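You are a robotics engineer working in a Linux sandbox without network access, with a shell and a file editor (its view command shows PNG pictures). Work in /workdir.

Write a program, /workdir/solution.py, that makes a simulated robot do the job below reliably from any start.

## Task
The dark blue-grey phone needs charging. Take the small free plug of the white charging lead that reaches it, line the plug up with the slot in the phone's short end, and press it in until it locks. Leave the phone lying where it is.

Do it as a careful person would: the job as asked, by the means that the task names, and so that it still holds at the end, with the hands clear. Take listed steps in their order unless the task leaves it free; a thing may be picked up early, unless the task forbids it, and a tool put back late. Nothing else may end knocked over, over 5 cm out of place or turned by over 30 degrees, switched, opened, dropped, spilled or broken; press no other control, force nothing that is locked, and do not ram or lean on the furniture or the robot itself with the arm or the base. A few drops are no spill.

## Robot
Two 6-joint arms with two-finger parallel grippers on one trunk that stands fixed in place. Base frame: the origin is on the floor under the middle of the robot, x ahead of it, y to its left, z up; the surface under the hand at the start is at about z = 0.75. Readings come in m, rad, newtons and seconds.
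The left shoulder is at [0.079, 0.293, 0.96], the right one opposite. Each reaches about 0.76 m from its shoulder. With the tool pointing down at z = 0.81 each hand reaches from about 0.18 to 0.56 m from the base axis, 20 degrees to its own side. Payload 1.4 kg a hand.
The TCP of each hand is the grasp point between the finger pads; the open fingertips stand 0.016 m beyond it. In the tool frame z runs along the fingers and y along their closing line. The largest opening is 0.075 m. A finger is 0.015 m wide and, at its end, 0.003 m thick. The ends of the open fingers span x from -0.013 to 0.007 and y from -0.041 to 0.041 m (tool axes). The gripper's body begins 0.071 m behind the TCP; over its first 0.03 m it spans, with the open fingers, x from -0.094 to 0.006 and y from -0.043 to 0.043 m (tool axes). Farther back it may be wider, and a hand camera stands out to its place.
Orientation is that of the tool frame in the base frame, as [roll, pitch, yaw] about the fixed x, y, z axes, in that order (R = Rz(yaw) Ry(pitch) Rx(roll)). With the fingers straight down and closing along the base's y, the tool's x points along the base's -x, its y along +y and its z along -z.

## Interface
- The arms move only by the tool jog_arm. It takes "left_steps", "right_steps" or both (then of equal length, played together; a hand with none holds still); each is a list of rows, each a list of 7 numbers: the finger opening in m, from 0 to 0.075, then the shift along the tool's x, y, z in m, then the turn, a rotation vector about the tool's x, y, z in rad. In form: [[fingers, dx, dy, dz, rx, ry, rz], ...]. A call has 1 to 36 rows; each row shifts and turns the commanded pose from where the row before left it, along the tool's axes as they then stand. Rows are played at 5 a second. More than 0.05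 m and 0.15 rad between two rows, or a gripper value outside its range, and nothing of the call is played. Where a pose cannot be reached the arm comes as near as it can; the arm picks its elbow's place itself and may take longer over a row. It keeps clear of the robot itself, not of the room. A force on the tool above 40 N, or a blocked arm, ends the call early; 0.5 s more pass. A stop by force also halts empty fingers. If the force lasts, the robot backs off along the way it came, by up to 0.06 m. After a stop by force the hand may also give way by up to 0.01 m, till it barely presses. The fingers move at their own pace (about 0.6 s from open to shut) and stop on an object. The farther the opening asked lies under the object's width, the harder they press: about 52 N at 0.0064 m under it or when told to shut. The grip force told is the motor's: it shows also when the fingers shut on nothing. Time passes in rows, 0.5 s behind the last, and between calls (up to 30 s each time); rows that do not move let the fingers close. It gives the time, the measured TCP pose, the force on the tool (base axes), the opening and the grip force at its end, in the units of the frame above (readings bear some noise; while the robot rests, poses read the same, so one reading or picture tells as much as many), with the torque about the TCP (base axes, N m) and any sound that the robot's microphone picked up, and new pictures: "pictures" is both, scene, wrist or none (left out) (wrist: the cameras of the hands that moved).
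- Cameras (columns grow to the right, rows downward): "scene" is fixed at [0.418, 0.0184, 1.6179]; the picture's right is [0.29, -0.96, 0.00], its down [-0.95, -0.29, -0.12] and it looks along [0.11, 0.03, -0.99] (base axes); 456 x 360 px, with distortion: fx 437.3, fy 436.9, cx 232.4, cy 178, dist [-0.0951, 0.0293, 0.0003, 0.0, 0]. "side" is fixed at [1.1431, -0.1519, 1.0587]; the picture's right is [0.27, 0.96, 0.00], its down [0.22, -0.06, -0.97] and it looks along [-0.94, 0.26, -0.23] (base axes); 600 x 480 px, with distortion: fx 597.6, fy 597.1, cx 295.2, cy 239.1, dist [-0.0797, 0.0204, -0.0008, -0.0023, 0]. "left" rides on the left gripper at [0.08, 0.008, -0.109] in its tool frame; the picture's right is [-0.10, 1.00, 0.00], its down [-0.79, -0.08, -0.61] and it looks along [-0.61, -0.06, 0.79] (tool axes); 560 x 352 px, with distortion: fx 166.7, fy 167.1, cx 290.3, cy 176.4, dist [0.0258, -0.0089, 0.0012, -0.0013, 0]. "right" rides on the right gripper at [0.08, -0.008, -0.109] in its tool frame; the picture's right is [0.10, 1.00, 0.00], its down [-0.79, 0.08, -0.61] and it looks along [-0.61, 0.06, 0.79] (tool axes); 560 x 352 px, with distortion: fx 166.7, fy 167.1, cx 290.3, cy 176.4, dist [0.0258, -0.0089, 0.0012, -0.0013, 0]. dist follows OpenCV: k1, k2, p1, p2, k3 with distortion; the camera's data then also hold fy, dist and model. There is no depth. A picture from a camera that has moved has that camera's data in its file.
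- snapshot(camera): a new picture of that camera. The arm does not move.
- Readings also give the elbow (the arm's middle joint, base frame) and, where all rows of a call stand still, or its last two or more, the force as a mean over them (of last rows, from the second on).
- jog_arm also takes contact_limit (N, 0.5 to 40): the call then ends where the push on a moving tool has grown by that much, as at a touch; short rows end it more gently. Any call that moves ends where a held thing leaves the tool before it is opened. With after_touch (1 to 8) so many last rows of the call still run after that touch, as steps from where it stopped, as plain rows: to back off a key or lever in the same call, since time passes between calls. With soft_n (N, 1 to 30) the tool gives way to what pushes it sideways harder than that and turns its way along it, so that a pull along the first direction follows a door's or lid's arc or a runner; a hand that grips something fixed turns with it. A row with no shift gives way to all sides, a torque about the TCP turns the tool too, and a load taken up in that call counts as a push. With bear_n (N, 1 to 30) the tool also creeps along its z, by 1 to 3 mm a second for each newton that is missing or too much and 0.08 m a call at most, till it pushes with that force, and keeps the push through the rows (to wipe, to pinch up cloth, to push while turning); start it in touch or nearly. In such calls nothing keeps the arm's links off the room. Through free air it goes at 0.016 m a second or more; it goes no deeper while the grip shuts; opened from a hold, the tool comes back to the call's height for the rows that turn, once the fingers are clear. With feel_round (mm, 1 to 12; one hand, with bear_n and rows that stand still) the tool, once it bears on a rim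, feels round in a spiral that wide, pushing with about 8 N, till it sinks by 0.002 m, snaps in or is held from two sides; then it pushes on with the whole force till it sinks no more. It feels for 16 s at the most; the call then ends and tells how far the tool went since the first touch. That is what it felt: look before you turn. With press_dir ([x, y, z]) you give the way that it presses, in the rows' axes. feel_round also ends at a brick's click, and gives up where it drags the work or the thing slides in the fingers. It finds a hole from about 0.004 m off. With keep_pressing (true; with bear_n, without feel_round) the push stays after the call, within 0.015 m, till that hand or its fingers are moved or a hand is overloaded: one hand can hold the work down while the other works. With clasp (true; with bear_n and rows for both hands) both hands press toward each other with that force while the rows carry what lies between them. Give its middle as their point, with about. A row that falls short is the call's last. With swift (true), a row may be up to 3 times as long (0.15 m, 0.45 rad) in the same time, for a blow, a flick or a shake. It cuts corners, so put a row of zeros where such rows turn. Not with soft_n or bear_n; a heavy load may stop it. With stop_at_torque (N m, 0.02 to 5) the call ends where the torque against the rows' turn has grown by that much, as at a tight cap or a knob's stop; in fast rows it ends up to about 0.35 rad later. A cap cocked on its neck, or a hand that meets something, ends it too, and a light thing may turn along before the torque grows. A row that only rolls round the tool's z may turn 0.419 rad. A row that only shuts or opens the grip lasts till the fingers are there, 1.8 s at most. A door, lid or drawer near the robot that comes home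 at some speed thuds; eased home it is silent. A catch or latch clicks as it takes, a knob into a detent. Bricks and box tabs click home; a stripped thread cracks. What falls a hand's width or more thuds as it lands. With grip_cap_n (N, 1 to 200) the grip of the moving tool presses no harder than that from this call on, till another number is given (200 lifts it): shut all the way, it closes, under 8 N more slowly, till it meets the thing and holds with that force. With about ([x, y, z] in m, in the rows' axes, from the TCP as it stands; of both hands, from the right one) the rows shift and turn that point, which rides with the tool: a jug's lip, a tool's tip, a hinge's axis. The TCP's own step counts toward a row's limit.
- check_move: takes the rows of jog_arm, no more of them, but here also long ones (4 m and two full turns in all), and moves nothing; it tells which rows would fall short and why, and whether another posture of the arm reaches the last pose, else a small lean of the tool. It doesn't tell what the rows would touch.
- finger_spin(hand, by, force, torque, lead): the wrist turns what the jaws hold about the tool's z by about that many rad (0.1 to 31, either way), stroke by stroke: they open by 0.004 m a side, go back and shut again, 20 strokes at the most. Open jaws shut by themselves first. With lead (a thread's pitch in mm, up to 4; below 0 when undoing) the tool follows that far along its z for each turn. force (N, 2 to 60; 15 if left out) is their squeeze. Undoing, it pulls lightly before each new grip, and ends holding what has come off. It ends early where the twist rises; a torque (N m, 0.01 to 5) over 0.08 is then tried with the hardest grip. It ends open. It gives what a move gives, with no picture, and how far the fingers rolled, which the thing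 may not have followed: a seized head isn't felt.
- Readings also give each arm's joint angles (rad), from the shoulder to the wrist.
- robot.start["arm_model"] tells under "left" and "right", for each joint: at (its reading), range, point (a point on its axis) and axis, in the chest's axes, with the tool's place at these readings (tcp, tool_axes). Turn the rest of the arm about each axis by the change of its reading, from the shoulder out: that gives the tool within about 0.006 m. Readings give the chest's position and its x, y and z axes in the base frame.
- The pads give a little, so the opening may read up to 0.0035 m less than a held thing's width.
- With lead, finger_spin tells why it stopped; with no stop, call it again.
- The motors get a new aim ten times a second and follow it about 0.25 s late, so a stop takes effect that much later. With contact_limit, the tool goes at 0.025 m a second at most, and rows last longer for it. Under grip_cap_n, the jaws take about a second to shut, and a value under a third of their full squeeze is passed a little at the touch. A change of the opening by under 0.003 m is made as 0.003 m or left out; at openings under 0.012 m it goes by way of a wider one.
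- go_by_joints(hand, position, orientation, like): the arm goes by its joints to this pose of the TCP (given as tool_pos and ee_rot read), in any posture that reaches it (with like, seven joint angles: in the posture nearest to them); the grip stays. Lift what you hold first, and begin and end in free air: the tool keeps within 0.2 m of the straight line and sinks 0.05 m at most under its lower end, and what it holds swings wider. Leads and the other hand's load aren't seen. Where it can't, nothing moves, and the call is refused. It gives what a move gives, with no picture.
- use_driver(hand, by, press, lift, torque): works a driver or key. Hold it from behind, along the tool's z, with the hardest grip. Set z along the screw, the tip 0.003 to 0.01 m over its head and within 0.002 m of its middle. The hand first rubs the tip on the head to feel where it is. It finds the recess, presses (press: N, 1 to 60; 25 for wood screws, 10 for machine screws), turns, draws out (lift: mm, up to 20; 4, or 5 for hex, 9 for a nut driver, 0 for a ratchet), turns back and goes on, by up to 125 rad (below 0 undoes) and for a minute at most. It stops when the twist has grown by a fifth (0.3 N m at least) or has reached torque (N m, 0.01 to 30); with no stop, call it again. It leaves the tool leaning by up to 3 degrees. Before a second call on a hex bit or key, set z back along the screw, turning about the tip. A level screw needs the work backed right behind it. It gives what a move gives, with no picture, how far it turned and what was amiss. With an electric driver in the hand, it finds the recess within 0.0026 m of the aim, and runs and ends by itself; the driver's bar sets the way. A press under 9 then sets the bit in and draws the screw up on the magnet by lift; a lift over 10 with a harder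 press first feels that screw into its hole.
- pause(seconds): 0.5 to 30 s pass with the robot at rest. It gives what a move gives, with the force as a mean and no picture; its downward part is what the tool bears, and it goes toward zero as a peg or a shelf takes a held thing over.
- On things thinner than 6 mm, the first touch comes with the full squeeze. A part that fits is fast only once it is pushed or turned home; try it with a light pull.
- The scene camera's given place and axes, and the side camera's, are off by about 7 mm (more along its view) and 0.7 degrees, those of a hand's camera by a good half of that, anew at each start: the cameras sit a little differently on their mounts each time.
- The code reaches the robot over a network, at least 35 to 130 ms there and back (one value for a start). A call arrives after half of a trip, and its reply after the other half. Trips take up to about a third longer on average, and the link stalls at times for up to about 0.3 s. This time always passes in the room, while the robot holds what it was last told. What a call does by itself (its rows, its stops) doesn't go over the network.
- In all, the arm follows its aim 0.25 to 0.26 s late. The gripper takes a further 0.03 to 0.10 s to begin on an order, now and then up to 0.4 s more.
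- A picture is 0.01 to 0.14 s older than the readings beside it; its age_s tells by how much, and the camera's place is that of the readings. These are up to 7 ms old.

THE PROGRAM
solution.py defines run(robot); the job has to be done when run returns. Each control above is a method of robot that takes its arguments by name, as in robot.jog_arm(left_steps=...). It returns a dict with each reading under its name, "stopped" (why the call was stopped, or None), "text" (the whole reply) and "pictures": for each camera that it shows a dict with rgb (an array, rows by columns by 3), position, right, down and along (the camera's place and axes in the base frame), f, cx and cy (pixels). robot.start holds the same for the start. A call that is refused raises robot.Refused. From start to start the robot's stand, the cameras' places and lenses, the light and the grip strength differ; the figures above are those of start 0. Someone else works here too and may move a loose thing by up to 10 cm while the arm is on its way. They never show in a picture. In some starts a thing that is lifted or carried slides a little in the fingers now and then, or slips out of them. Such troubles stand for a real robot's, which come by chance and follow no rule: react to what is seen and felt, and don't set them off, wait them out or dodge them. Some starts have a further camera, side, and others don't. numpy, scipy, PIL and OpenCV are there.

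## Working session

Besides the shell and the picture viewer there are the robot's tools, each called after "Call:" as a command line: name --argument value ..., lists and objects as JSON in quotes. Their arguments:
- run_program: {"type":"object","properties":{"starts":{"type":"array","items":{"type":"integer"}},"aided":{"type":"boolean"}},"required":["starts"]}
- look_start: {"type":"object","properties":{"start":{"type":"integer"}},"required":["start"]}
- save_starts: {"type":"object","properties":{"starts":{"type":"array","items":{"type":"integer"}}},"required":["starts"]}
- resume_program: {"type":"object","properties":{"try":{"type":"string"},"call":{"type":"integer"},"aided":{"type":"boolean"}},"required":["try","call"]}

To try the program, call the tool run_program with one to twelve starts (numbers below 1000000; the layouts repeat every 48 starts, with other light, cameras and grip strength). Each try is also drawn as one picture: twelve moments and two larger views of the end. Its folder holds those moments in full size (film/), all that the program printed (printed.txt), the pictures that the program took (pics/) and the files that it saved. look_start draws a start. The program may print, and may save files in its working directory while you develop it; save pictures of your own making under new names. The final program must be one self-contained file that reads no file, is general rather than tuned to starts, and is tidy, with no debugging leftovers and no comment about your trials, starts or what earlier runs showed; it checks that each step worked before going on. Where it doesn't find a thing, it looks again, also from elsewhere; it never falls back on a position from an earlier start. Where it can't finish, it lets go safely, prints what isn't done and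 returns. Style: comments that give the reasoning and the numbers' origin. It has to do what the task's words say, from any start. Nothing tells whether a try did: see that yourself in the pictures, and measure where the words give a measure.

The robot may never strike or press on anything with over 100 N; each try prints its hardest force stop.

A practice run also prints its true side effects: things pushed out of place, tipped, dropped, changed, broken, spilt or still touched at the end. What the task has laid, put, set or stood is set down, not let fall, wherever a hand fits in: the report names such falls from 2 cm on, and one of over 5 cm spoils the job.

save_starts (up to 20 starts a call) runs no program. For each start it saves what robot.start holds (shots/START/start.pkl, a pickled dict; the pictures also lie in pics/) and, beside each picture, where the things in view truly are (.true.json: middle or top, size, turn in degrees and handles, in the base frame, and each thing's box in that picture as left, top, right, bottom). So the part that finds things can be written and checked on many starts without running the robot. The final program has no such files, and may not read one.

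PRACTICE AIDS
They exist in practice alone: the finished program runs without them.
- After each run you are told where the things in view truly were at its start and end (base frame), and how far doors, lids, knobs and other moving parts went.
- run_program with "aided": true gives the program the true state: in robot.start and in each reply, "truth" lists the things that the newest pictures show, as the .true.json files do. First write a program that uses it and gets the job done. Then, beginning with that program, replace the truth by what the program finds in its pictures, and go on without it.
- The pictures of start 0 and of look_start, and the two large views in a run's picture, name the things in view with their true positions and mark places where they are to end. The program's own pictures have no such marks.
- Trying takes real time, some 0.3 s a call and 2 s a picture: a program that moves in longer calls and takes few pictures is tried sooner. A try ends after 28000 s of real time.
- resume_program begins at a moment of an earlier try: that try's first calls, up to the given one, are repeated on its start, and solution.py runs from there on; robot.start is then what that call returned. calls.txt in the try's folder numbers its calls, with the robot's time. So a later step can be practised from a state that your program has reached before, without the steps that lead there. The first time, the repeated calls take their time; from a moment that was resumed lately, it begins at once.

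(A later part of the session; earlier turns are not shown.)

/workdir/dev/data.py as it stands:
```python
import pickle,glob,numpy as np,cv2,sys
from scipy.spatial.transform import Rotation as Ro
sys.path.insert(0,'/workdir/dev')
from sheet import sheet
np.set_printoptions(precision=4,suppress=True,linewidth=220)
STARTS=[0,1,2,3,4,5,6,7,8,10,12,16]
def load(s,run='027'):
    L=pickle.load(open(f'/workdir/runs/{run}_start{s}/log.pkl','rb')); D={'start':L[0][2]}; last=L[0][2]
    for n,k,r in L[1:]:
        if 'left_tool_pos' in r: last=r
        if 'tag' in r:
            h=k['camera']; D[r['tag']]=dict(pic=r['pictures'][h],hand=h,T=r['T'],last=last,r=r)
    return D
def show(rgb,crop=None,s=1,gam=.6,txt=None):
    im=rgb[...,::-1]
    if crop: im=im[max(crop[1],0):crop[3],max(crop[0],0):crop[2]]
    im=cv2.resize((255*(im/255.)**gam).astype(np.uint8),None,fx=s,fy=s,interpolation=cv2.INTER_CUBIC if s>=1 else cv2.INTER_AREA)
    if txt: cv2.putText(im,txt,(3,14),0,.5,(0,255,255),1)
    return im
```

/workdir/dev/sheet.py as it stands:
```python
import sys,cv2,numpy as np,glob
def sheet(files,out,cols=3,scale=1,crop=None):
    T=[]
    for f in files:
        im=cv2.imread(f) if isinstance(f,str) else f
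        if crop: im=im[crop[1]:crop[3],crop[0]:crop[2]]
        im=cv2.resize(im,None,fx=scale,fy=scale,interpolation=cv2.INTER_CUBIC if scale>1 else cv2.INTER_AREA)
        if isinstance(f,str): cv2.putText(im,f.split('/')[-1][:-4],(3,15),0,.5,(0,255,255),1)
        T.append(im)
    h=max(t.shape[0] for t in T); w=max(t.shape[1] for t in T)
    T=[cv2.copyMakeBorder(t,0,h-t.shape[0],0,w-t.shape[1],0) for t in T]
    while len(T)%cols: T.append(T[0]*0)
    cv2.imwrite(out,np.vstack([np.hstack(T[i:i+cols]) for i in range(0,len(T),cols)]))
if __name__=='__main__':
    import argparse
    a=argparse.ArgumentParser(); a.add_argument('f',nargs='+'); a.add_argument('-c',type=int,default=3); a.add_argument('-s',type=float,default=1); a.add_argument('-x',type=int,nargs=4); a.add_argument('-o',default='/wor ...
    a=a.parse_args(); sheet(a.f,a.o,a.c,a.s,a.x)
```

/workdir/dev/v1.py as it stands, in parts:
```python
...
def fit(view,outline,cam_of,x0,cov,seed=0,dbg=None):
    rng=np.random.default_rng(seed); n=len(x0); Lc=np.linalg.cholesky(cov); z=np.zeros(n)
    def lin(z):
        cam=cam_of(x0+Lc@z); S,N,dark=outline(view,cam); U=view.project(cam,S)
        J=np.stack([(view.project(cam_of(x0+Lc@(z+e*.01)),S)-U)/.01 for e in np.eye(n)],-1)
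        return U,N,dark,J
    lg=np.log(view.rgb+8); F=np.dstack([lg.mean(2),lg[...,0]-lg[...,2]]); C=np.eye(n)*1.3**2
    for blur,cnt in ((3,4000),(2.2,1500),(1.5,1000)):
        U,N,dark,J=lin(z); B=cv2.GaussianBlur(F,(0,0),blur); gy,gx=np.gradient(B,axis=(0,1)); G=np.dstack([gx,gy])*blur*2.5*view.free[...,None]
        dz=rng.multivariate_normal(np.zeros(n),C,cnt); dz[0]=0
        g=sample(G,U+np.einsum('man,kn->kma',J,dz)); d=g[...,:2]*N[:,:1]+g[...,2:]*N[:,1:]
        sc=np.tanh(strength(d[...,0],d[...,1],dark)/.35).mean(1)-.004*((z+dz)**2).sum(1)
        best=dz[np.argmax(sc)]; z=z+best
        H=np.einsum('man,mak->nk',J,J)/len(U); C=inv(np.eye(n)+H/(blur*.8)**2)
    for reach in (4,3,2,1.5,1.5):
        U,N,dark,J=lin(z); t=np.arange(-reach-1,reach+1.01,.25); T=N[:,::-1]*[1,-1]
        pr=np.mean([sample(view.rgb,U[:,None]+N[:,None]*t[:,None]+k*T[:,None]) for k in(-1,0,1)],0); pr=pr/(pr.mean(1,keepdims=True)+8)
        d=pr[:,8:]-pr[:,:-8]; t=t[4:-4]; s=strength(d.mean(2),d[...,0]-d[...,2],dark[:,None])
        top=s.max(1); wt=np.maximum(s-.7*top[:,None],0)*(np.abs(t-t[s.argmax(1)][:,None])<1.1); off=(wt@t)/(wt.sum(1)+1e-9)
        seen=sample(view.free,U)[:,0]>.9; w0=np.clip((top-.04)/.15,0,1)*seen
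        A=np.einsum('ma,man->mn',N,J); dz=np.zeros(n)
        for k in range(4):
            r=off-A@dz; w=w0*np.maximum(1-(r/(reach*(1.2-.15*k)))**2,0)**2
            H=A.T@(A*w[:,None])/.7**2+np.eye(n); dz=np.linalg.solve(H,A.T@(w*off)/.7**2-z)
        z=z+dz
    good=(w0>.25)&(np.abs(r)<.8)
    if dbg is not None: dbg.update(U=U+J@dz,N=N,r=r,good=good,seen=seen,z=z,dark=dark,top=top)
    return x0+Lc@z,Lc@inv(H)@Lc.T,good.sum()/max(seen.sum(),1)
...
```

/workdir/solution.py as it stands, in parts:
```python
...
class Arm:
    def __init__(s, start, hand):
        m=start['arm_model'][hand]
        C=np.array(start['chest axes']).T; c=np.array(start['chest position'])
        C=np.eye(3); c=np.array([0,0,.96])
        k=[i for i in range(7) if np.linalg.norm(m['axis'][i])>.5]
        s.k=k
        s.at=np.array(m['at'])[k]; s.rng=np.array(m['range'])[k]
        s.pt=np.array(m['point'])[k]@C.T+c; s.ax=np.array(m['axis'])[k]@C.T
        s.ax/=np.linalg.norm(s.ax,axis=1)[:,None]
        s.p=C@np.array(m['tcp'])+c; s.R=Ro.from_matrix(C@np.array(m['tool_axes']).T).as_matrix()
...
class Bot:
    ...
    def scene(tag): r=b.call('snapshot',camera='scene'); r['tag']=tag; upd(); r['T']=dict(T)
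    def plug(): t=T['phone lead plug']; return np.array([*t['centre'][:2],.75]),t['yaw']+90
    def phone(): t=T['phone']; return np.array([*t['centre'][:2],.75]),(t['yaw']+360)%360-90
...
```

View /workdir/view/a.png

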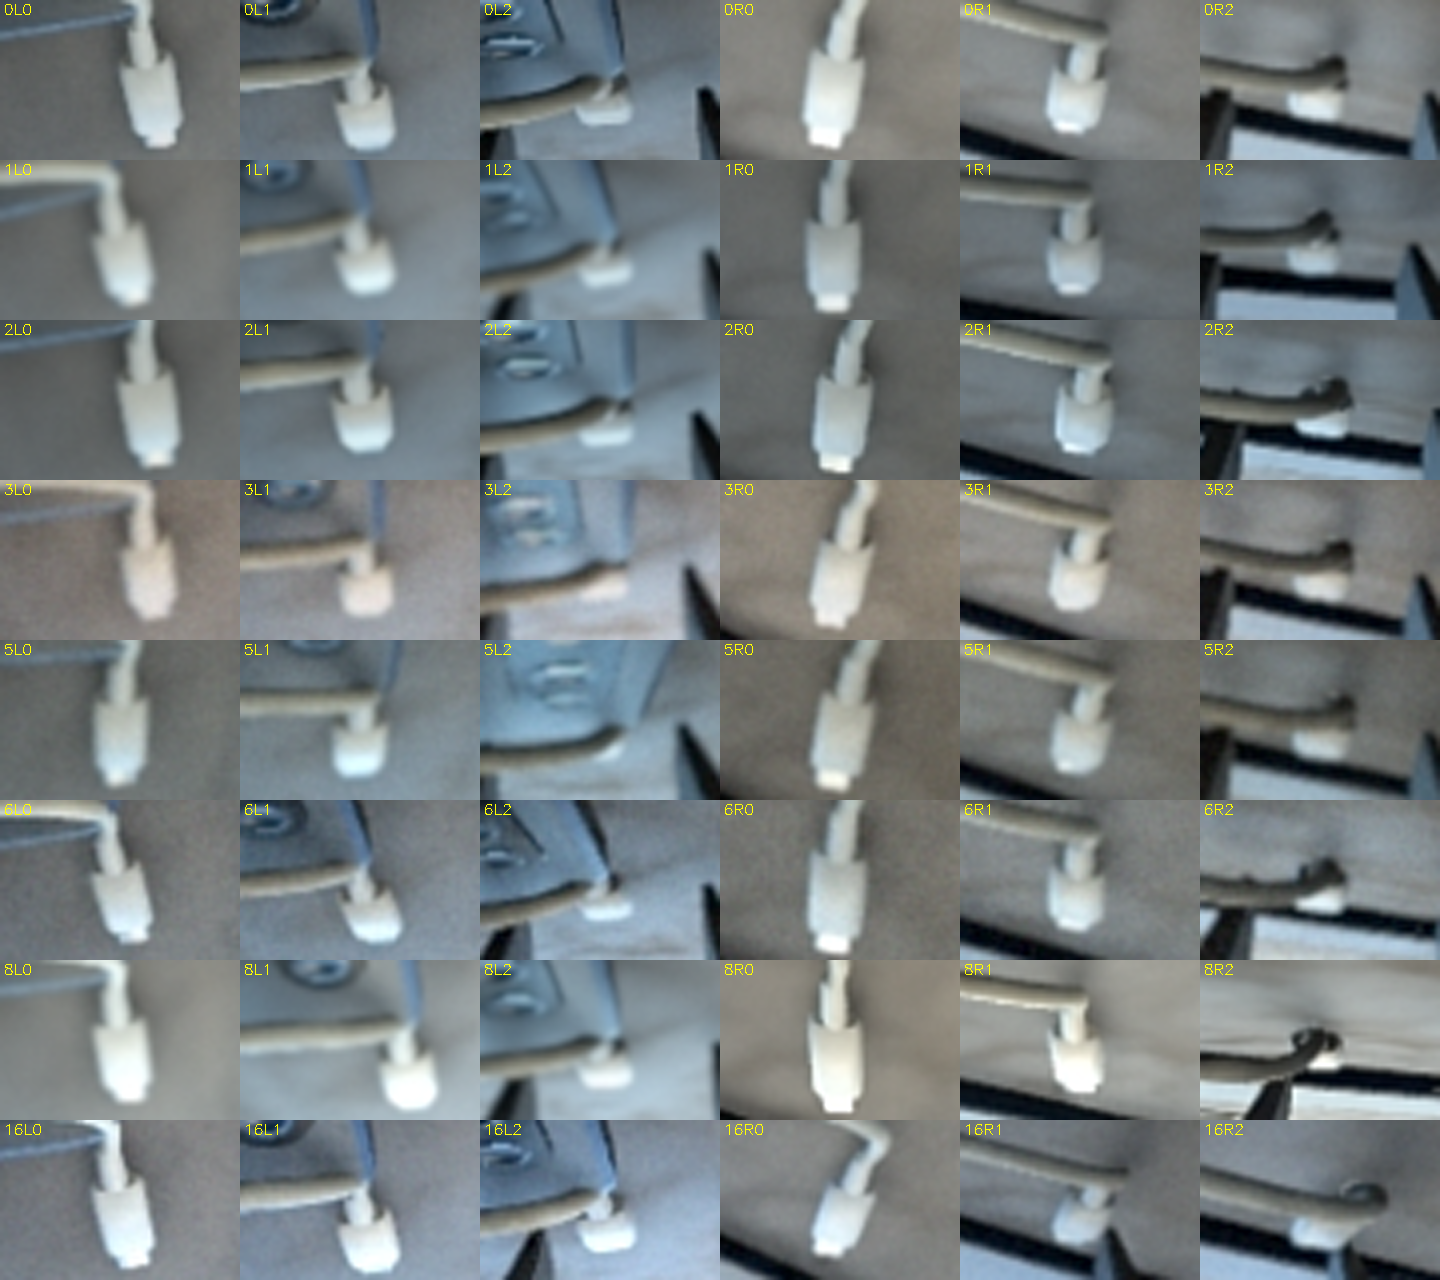

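```bash
cd /workdir
cat > src/10_head.py <<'E'
"""Plug the white charging lead into the phone.

The plug is picked up by its body, handed over by way of the table if only the
other arm can reach it, and brought to the phone's slot. One hand holds the
phone by its sides while the other feels the tip into the slot and presses it
home. The arms' readings are off by far more than the slot allows, so each hand
finds its true place from the phone's outline in its own camera.

Units are m, rad, N and s, except that angles of set poses are in degrees.
"""
import cv2
import numpy as np
from numpy.linalg import inv, norm
from scipy.spatial.transform import Rotation

TABLE = 0.75
UP = np.array([0.0, 0.0, 1.0])
HANDS = ("left", "right")

# Sizes as measured in the pictures. The phone's x axis runs from the slot to
# the camera end; the plug's x axis runs from the lead to the metal tip. Both
# frames lie on the table, under the middle of the thing.
PHONE_LENGTH, PHONE_WIDTH, PHONE_HEIGHT = 0.1466, 0.072, 0.0085
SLOT = np.array([-0.073, 0.0, 0.0042])
PLUG_TIP = np.array([0.0165, 0.0, 0.0032])
PLUG_WIDTH = 0.012
METAL_LENGTH = 0.0065

# The corner of the fingertips that is lowest when the tool leans, in the tool
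# frame. A hand's pose in this program is that of the tool, moved to this point.
FINGERTIP = np.array([0.005, 0.0, 0.016])
WIDE_OPEN = 0.075


# ---------------------------------------------------------------- geometry

def turn(vector):
    return cv2.Rodrigues(np.asarray(vector, float))[0]


def pose(position=(0, 0, 0), axes=np.eye(3)):
    matrix = np.eye(4)
    matrix[:3, :3], matrix[:3, 3] = axes, position
    return matrix


def nudge(change):
    """The pose for a shift and a rotation vector, given as six numbers."""
    return pose(change[:3], turn(change[3:]))


def difference(goal, now):
    """The shift and the rotation vector from one pose to another, in base axes."""
    rotation = Rotation.from_matrix(goal[:3, :3] @ now[:3, :3].T)
    return np.r_[goal[:3, 3] - now[:3, 3], rotation.as_rotvec()]


def moved(start, change):
    """The inverse of difference(): a pose shifted and turned in base axes."""
    return pose(start[:3, 3] + change[:3], turn(change[3:]) @ start[:3, :3])


def carry(frame, points):
    return np.asarray(points) @ frame[:3, :3].T + frame[:3, 3]


def hand_pose(frame, place, lean, heading=0.0):
    """Fingertips at a place in a frame, pointing down and along its x axis.

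    The lean from straight down puts the camera behind and below the fingers,
    where it sees the table ahead. The fingers close along the frame's y axis.
    """
    axes = Rotation.from_euler("yz", [-lean, heading], degrees=True).as_matrix()
    return frame @ pose(place, axes @ np.diag([-1.0, 1.0, -1.0]))


E
cat > src/20_vision.py <<'E'
# ---------------------------------------------------------------- pictures

class View:
    """One picture with its lens, and a mask of where the fingers hide nothing."""

    def __init__(self, picture):
        self.lens = picture
        self.rgb = picture["rgb"].astype(np.float32) + 4
        self.pose = pose(picture["position"], np.array(
            [picture["right"], picture["down"], picture["along"]]).T)
        self.clear = np.zeros(self.rgb.shape[:2], np.float32)
        self.clear[3:-3, 3:-3] = 1

    def project(self, camera, points):
        """Pixels of points, for a camera pose given in the points' frame."""
        seen = carry(inv(camera), points)
        depth = np.maximum(seen[..., 2], 0.005)
        # The lens polynomial folds back far outside the picture: cap its input.
        x, y = (np.clip(seen[..., k] / depth, -2.2, 2.2) for k in (0, 1))
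        r = np.minimum(x * x + y * y, 4)
        lens = self.lens
        k1, k2, p1, p2, k3 = lens.get("dist", np.zeros(5))
        radial = 1 + k1 * r + k2 * r ** 2 + k3 * r ** 3
        column = x * radial + 2 * p1 * x * y + p2 * (r + 2 * x * x)
        row = y * radial + p1 * (r + 2 * y * y) + 2 * p2 * x * y
        return np.stack([lens["f"] * column + lens["cx"],
                         lens.get("fy", lens["f"]) * row + lens["cy"]], -1)

    def hide_gripper(self, mount, opening):
        hidden = np.zeros(self.clear.shape, np.uint8)
        finger = np.r_[[(0.006, 0.03, -0.076)], FINGER_EDGE, [(-0.045, 0, -0.046)]]
        for side in (1, -1):
            corners = self.project(mount, (finger + [0, opening / 2, 0]) * [1, side, 1])
            cv2.fillPoly(hidden, [corners.round().astype(np.int32)], 1)
        # Below the fingertips the picture shows the gripper and the far room.
        hidden[int(self.project(mount, np.zeros(3))[1]) + 50:] = 1
        self.clear *= 1 - cv2.dilate(hidden, np.ones((7, 7), np.uint8))


def sample(image, pixels):
    flat = np.asarray(pixels, np.float32).reshape(-1, pixels.shape[-2], 2)
    values = cv2.remap(image, flat, None, cv2.INTER_LINEAR, borderMode=cv2.BORDER_REPLICATE)
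    return values.reshape(*pixels.shape[:-1], -1)


def light_and_warmth(rgb):
    """Log brightness and log red over blue: their steps don't depend on the light."""
    log = np.log(rgb + 8)
    return np.dstack([log.mean(2), log[..., 0] - log[..., 2]])


def phone_corners():
    """Points on the phone's rounded corners, at the heights where its rim bends."""
    radius, points = 0.0105, []
    for inset, height in ((0.0006, 0.0002), (0, 0.0014), (0, 0.0065), (0.002, PHONE_HEIGHT)):
        for quarter, signs in enumerate(((1, 1), (-1, 1), (-1, -1), (1, -1))):
            centre = (np.array([PHONE_LENGTH, PHONE_WIDTH]) / 2 - radius) * signs
            for angle in np.radians(np.linspace(0, 90, 6) + 90 * quarter):
                rim = centre + (radius - inset) * np.array([np.cos(angle), np.sin(angle)])
                points.append([*rim, height])
    return np.array(points)


PHONE_CORNERS = phone_corners()
# One half of the plug's outline from above or behind: sleeve, body, metal tip.
PLUG_EDGE = np.array([(-15, 2.9, 3.2), (-8.2, 3.1, 3.2), (-8, 5.8, 3.2), (9.6, 6, 3.8),
                      (10, 4.2, 5.2), (16.2, 4.1, 4), (16.5, 0, 4.4)]) / 1000
# The outline of one finger as its camera sees it, from the fingertip point,
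# with y counted from the finger's pad.
FINGER_EDGE = np.array([(1, 7.2, -25.9), (1, 5.3, -15.3), (1, 3.4, -4.9), (1, 2.8, -1.8),
                        (1, 1.7, -0.7), (0.4, 0.2, -1), (-3.6, 0, -0.8), (-8.9, 0, -0.8),
                        (-11.8, 0, -2.9), (-16.5, 0, -8.4), (-23, 0, -15.8)]) / 1000

# What an edge looks like from inside to outside: brighter, darker, or any step.
DARK_THING, BRIGHT_THING, ANY_STEP = 1, -1, 0


def stations(view, camera, line, spacing):
    """Points every few pixels along a 3D line, with its normals in the picture."""
    pixels = view.project(camera, line)
    points, normals = [], []
    for start, end, step in zip(line[:-1], line[1:], np.diff(pixels, axis=0)):
        length = norm(step)
        count = int(np.clip(round(length / spacing), length > 0.8, 40))
        points += [start + (end - start) * (k + 0.5) / count for k in range(count)]
        normals += [(step[1] / length, -step[0] / length) for _ in range(count)]
    return np.reshape(points, (-1, 3)), np.reshape(normals, (-1, 2))


def phone_outline(view, camera):
    pixels = view.project(camera, PHONE_CORNERS).astype(np.float32)
    hull = cv2.convexHull(pixels, returnPoints=False)[:, 0]
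    points, normals = stations(view, camera, PHONE_CORNERS[np.r_[hull, hull[0]]], 3)
    # The glossy back can mirror the room at a flat angle; the sides are always dark.
    return points, normals, np.where(points[:, 2] < 0.005, DARK_THING, ANY_STEP)


def plug_outline(view, camera):
    line = np.r_[PLUG_EDGE, PLUG_EDGE[-2::-1] * [1, -1, 1]]
    points, normals = stations(view, camera, line, 1)
    return points, normals, np.full(len(points), BRIGHT_THING)


def finger_outline(view, camera):
    edge = FINGER_EDGE + [0, WIDE_OPEN / 2, 0]
    halves = [stations(view, camera, line, 2) for line in (edge[::-1], edge * [1, -1, 1])]
    points, normals = (np.vstack(part) for part in zip(*halves))
    return points, normals, np.full(len(points), DARK_THING)


def edge_strength(light, warmth, kind):
    """How well outward steps in light and warmth suit an edge. The wood is warm."""
    return np.select([kind == DARK_THING, kind == BRIGHT_THING],
                     [light + warmth, -light], np.maximum(0.7 * np.abs(light) + 2 * warmth, 0))


def fit_outline(view, outline, camera_of, state, covariance):
    """Correct a state so that a thing's outline falls on the picture's edges.

    camera_of(state) is the camera's pose in the thing's frame. Returns the new
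    state, its covariance, and the share of the outline that lies on an edge.
    """
    # Only six directions of the state move the picture: work in those, scaled
    # so that the prior is a unit Gaussian.
    root = np.linalg.cholesky(covariance)
    effect = [difference(camera_of(state + 0.01 * way), camera_of(state)) for way in root.T]
    basis = root @ np.linalg.svd(effect)[0][:, :6]
    unit, guess = np.eye(6), np.zeros(6)

    def linearised():
        camera = camera_of(state + basis @ guess)
        points, normals, kind = outline(view, camera)
        pixels = view.project(camera, points)
        slopes = [(view.project(camera_of(state + basis @ (guess + 0.01 * way)), points)
                   - pixels) / 0.01 for way in unit]
        return pixels, normals, kind, np.stack(slopes, -1)

    # Coarse: random trials on ever less blurred pictures, each round drawn
    # closer about the best of the round before.
    random = np.random.default_rng(0)
    features, spread = light_and_warmth(view.rgb), 1.3 ** 2 * unit
    for blur, count in ((3, 4000), (2.2, 1500), (1.5, 1000)):
        pixels, normals, kind, slopes = linearised()
        if len(pixels) < 10:
            return state, covariance, 0.0
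        down, right = np.gradient(cv2.GaussianBlur(features, (0, 0), blur), axis=(0, 1))
        steps = np.dstack([right, down]) * 2.5 * blur * view.clear[..., None]
        trials = random.multivariate_normal(np.zeros(6), spread, count)
        trials[0] = 0
        met = sample(steps, pixels + np.einsum("man,kn->kma", slopes, trials))
        outward = met[..., :2] * normals[:, :1] + met[..., 2:] * normals[:, 1:]
        score = np.tanh(edge_strength(outward[..., 0], outward[..., 1], kind) / 0.35).mean(1)
        guess = guess + trials[np.argmax(score - 0.004 * ((guess + trials) ** 2).sum(1))]
        spread = inv(unit + np.einsum("man,mak->nk", slopes, slopes)
                     / len(pixels) / (0.8 * blur) ** 2)

    # Fine: find the edge along each normal to a fraction of a pixel, and solve
    # with weights that drop the parts hidden by the lead or by the other hand.
    pixel_noise = 0.7
    for reach in (4, 3, 2, 1.5, 1.5):
        pixels, normals, kind, slopes = linearised()
        along = np.arange(-reach - 1, reach + 1.01, 0.25)
        rays = pixels[:, None] + normals[:, None] * along[:, None]
        sideways = (normals[:, ::-1] * [1, -1])[:, None]
        profile = np.mean([sample(view.rgb, rays + k * sideways) for k in (-1, 0, 1)], 0)
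        profile /= profile.mean(1, keepdims=True) + 8
        step, along = profile[:, 8:] - profile[:, :-8], along[4:-4]
        strength = edge_strength(step.mean(2), step[..., 0] - step[..., 2], kind[:, None])
        peak = strength.max(1)
        near_peak = np.abs(along - along[strength.argmax(1)][:, None]) < 1.1
        crest = np.maximum(strength - 0.7 * peak[:, None], 0) * near_peak
        offset = crest @ along / (crest.sum(1) + 1e-9)
        visible = sample(view.clear, pixels)[:, 0] > 0.9
        trust = np.clip((peak - 0.04) / 0.15, 0, 1) * visible
        design, change = np.einsum("ma,man->mn", normals, slopes), np.zeros(6)
        for cutoff in reach * np.array([1.2, 1.05, 0.9, 0.75]):
            residual = offset - design @ change
            weight = trust * np.maximum(1 - (residual / cutoff) ** 2, 0) ** 2 / pixel_noise ** 2
            information = unit + design.T @ (design * weight[:, None])
            change = np.linalg.solve(information, design.T @ (weight * offset) - guess)
        guess = guess + change
    on_edge = (trust > 0.25) & (np.abs(residual) < 0.8)
    return (state + basis @ guess, covariance - basis @ (unit - inv(information)) @ basis.T,
            on_edge.sum() / max(visible.sum(), len(pixels) / 2))


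def grid(xs, ys, height):
    return np.stack([*np.meshgrid(xs, ys, indexing="ij"), np.full((len(xs), len(ys)), height)], -1)


def search_table(view, camera, cell, prepare, pattern, headings):
    """The place (x, y, heading) where a pattern best matches the table from above.

    prepare(rgb) gives the layers to match; pattern(along, across, heading) gives
    one kernel for each. The area is all that the arms can reach, and more.
    """
    xs, ys = np.arange(0.25, 0.85, cell), np.arange(-0.42, 0.42, cell)
    pixels = view.project(camera, grid(xs, ys, TABLE + 0.005))
    layers = [layer * sample(view.clear, pixels)[..., 0] for layer in prepare(sample(view.rgb, pixels))]
    x, y = np.meshgrid(*2 * [np.arange(-45, 46) * cell], indexing="ij")
    best = (-np.inf, None)
    for heading in headings:
        cos, sin = np.cos(heading), np.sin(heading)
        kernels = pattern(x * cos + y * sin, y * cos - x * sin, heading)
        score = sum(cv2.filter2D(layer, -1, kernel.astype(np.float32))
                    for layer, kernel in zip(layers, kernels))
        i, j = np.unravel_index(score.argmax(), score.shape)
        if score[i, j] > best[0]:
            best = (score[i, j], np.array([xs[i], ys[j], heading]))
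    return best


def find_phone(view, camera):
    """The rectangle of the phone's size that is darker and bluer than all round it."""
    def outward_steps(rgb):
        blend = cv2.GaussianBlur(light_and_warmth(rgb) @ np.float32([0.3, 1]), (0, 0), 1.5)
        steps = np.gradient(blend)
        # Capped, so that a whole faint outline beats a strong partial one.
        return steps / np.hypot(np.hypot(*steps), 0.02)

    def rim(along, across, heading):
        past_end, past_side = np.abs(along) - PHONE_LENGTH / 2, np.abs(across) - PHONE_WIDTH / 2
        # Ends and sides count equally, so that two long edges alone don't win.
        ends = ((np.abs(past_end) < 0.002) & (past_side < -0.006)) * np.sign(along)
        sides = ((np.abs(past_side) < 0.002) & (past_end < -0.006)) * np.sign(across)
        ends, sides = ends / np.abs(ends).sum() / 2, sides / np.abs(sides).sum() / 2
        cos, sin = np.cos(heading), np.sin(heading)
        return ends * cos - sides * sin, ends * sin + sides * cos

    return search_table(view, camera, 0.002, outward_steps, rim, np.radians(np.arange(0, 180, 4)))


def camera_end_lead(view, camera):
    """How much more the phone's +x end shows the dark camera block than its -x end."""
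    def block(sign):
        patch = grid(sign * np.arange(0.040, 0.068, 0.001), np.arange(-0.030, 0.031, 0.001), PHONE_HEIGHT)
        light = light_and_warmth(sample(view.rgb, view.project(camera, patch)))[..., 0]
        # The block covers about a quarter of the patch. Only dark counts: the
        # white lead may cross either end.
        return np.percentile(light, 55) - np.percentile(light, 8)
    return block(1) - block(-1)


def find_plug(view, camera):
    """The white blob of the plug's size with the lead on one end and none on the other."""
    def whiteness(rgb):
        light = np.log(rgb.min(2) + 8)
        ground = cv2.morphologyEx(cv2.GaussianBlur(light, (0, 0), 1.5), cv2.MORPH_OPEN,
                                  np.ones((21, 21), np.uint8))
        return [np.tanh((light - ground) / 0.8)]

    def shape(along, across, heading):
        def box(back, front, half_width):
            return (along > back) & (along < front) & (np.abs(across) < half_width)

        def mean(area):
            return area / area.sum()

        flanks = box(-0.007, 0.009, 0.0055) & ~box(-1, 1, 0.002)
        sleeve = box(-0.019, -0.009, 0.002)
        beside = box(-0.015, 0.016, 0.012) & ~box(-0.010, 0.018, 0.008) & ~box(-1, 0, 0.0055)
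        ahead = box(0.019, 0.026, 0.008)
        return [0.8 * mean(flanks) + 0.2 * mean(sleeve) - 0.8 * mean(beside) - 0.4 * mean(ahead)]

    return search_table(view, camera, 0.001, whiteness, shape, np.radians(np.arange(0, 360, 10)))


E
cat > dev/t7.py <<'E'
import sys,json,time; sys.path.insert(0,'/workdir/dev')
from data import *
for f in ('10_head','20_vision'): exec(open(f'/workdir/src/{f}.py').read())
def test(pic,T,name):
    v=View(pic); t=time.time(); s1,ph=find_phone(v,v.pose); t1=time.time(); s2,pl=find_plug(v,v.pose); t2=time.time()
    F=pose([*ph[:2],TABLE],turn([0,0,ph[2]])); lead=camera_end_lead(v,inv(F)@v.pose)
    e1=ph[:2]-T['phone']['centre'][:2]; e2=pl[:2]-T['phone lead plug']['centre'][:2]
    print(name,f"{s1:.2f} {(e1*1e3).round()} {np.degrees(ph[2]):.0f} lead {lead:.2f} | {s2:.2f} {((e2-e1)*1e3).round()} {(np.degrees(pl[2])-T['phone lead plug']['yaw']+90)%360-180:.0f}", f"{t1-t:.1f} {t2-t1:.1f}" if name==0 else '')
for s in range(48):
    st=pickle.load(open(f'../shots/{s}/start.pkl','rb'))
    tj=json.load(open(glob.glob(f'../shots/{s}/pics/*scene.true.json')[0])); tj=tj if isinstance(tj,list) else tj['things']
    test(st['pictures']['scene'],{t['name']:t for t in tj},s)
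for s in STARTS:
    d=load(s)['S1']; test(d['pic'],d['T'],f'{s}S1')
E
cd dev; python3 t7.py
```

```text
0 0.91 [ 8. 13.] 88 lead 0.43 | 0.84 [2. 1.] 0 0.6 0.8
1 0.94 [0. 5.] 92 lead 0.31 | 0.84 [-3. -1.] 0 
2 0.91 [8. 7.] 88 lead 0.26 | 0.75 [ 1. -1.] 0 
3 0.91 [ 2. -5.] 92 lead 0.32 | 0.77 [-1.  1.] 0 
4 0.90 [0. 7.] 88 lead 0.28 | 0.82 [1. 0.] 0 
5 0.93 [ 4. -5.] 92 lead 0.33 | 0.87 [-1.  0.] 0 
6 0.91 [ 2. -1.] 92 lead 0.30 | 0.79 [-342. -245.] -90 
7 0.90 [  6. -11.] 88 lead 0.28 | 0.81 [1. 0.] 0 
8 0.90 [ 2. -7.] 88 lead 0.21 | 0.75 [ 2. -1.] 0 
9 0.90 [10. 11.] 88 lead 0.33 | 0.80 [2. 0.] 0 
10 0.94 [0. 9.] 88 lead 0.38 | 0.86 [ 0. -2.] 0 
11 0.91 [8. 7.] 92 lead 0.30 | 0.80 [0. 1.] 0 
12 0.91 [-10.  13.] 88 lead 0.27 | 0.78 [-1. -1.] 0 
13 0.94 [ 8. 19.] 92 lead 0.47 | 0.86 [-1. -1.] 0 
14 0.86 [12. 15.] 92 lead 0.20 | 0.73 [1. 1.] 0 
15 0.94 [ 2. 15.] 92 lead 0.31 | 0.85 [-2.  0.] 0 
16 0.94 [-6.  5.] 92 lead 0.31 | 0.82 [-2.  0.] 0 
17 0.93 [-2.  1.] 92 lead 0.38 | 0.86 [-1.  1.] 0 
18 0.81 [ 4. -3.] 88 lead 0.39 | 0.80 [-1. -2.] 0 
19 0.95 [2. 7.] 88 lead 0.39 | 0.87 [-1. -2.] 0 
20 0.82 [10.  3.] 92 lead 0.38 | 0.77 [1. 2.] 0 
21 0.91 [-4.  7.] 88 lead 0.37 | 0.83 [ 1. -1.] 0 
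22 0.94 [2. 3.] 88 lead 0.29 | 0.82 [-2. -2.] 0 
23 0.93 [-4. -7.] 88 lead 0.35 | 0.81 [-1. -2.] 0 
24 0.78 [-6. 17.] 92 lead 0.35 | 0.81 [-1.  0.] 0 
25 0.92 [0. 3.] 88 lead 0.27 | 0.82 [ 0. -1.] 0 
26 0.92 [12. 11.] 88 lead 0.42 | 0.79 [ 1. -1.] 0 
27 0.75 [ 0. -5.] 88 lead 0.12 | 0.80 [2. 5.] 0 
28 0.91 [10. 21.] 88 lead 0.34 | 0.86 [ 0. -1.] 0 
29 0.90 [22.  5.] 92 lead 0.26 | 0.80 [0. 1.] 0 
30 0.93 [ 0. -5.] 92 lead 0.41 | 0.84 [-1.  0.] 0 
31 0.92 [10. -5.] 92 lead 0.27 | 0.77 [-2.  0.] 0 
32 0.91 [10.  7.] 92 lead 0.44 | 0.83 [-1.  1.] 0 
33 0.92 [-10.  -5.] 88 lead 0.28 | 0.81 [-1. -2.] 0 
34 0.94 [-8. -9.] 92 lead 0.35 | 0.86 [-1. -1.] 0 
35 0.89 [-6. 13.] 88 lead 0.20 | 0.72 [ 0. -1.] 0 
36 0.89 [-6.  3.] 92 lead 0.26 | 0.76 [1. 2.] 0 
37 0.91 [-12. -13.] 88 lead 0.44 | 0.79 [ 0. -3.] 0 
38 0.92 [6. 5.] 88 lead 0.31 | 0.86 [-1. -2.] 0 
39 0.90 [-2.  9.] 88 lead 0.31 | 0.81 [ 1. -1.] 0 
40 0.88 [-4.  5.] 92 lead 0.42 | 0.79 [0. 3.] 0 
41 0.94 [-12. -11.] 88 lead 0.43 | 0.86 [ 1. -2.] 0 
42 0.94 [-6. -5.] 88 lead 0.30 | 0.85 [-1. -1.] 0 
43 0.93 [0. 3.] 88 lead 0.26 | 0.84 [-2. -2.] 0 
44 0.94 [8. 3.] 92 lead 0.34 | 0.88 [-3.  0.] 0 
45 0.92 [8. 5.] 88 lead 0.30 | 0.79 [-1. -1.] 0 
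46 0.94 [ 6. -1.] 92 lead 0.31 | 0.82 [-3. -2.] 0 
47 0.89 [-2. -1.] 88 lead 0.31 | 0.78 [ 1. -2.] 0 
0S1 0.96 [ 8. 11.] 92 lead 0.41 | 0.84 [-2.  2.] 2 
1S1 0.97 [-2.  5.] 88 lead 0.29 | 0.83 [ 1. -0.] 1 
2S1 0.95 [9. 5.] 88 lead 0.20 | 0.78 [1. 3.] 0 
3S1 0.95 [ 1. -5.] 92 lead 0.28 | 0.84 [-1. -0.] 1 
4S1 0.94 [0. 7.] 88 lead 0.29 | 0.83 [ 1. -0.] 2 
5S1 0.97 [ 4. -7.] 92 lead 0.33 | 0.86 [-1. -0.] -2 
6S1 0.96 [ 0. -3.] 92 lead 0.26 | 0.81 [-0.  1.] 1 
7S1 0.95 [  6. -11.] 88 lead 0.28 | 0.82 [1. 1.] -1 
8S1 0.95 [ 2. -9.] 88 lead 0.20 | 0.77 [1. 2.] 3 
10S1 0.97 [0. 7.] 88 lead 0.37 | 0.84 [-0.  1.] 3 
12S1 0.95 [-11.  11.] 92 lead 0.22 | 0.79 [1. 2.] 3 
16S1 0.97 [-8.  5.] 92 lead 0.27 | 0.81 [ 1. -1.] -6 
```

```bash
cd /workdir/dev; cat > t8.py <<'E'
import sys,json,time; sys.path.insert(0,'/workdir/dev')
from data import *
for f in ('10_head','20_vision'): exec(open(f'/workdir/src/{f}.py').read())
def second(pic,T,name):
    v=View(pic); s2,pl=find_plug(v,v.pose); s1,ph=find_phone(v,v.pose)
    u=v.project(v.pose,np.array(T['phone lead plug']['centre'])).astype(int); c=v.clear.copy()
    cv2.circle(v.clear,tuple(u),14,0,-1); s3,p3=find_plug(v,v.pose); v.clear=c
    u=v.project(v.pose,np.array(T['phone']['centre'])).astype(int); cv2.circle(v.clear,tuple(u),50,0,-1); s4,p4=find_phone(v,v.pose)
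    im=show(pic['rgb'],txt=f'{name} plug {s2:.2f}/{s3:.2f} phone {s1:.2f}/{s4:.2f}',gam=.8)
    for p,col in((p3,(0,0,255)),(p4,(255,0,255))): cv2.circle(im,tuple(v.project(v.pose,np.r_[p[:2],.755]).astype(int)),12,col,1)
    return im
T=[]
for s in (6,14,27):
    st=pickle.load(open(f'../shots/{s}/start.pkl','rb'))
    tj=json.load(open(glob.glob(f'../shots/{s}/pics/*scene.true.json')[0])); tj=tj if isinstance(tj,list) else tj['things']
    T.append(second(st['pictures']['scene'],{t['name']:t for t in tj},s))
for s,t in ((0,'S0'),(1,'S1'),(3,'S0'),(6,'S0'),(8,'S1'),(16,'S1')):
    d=load(s)[t]; T.append(second(d['pic'],d['T'],f'{s}{t}'))
sheet(T,'../view/a.png',3)
E
python3 t8.py
```

```text
(no output)
```

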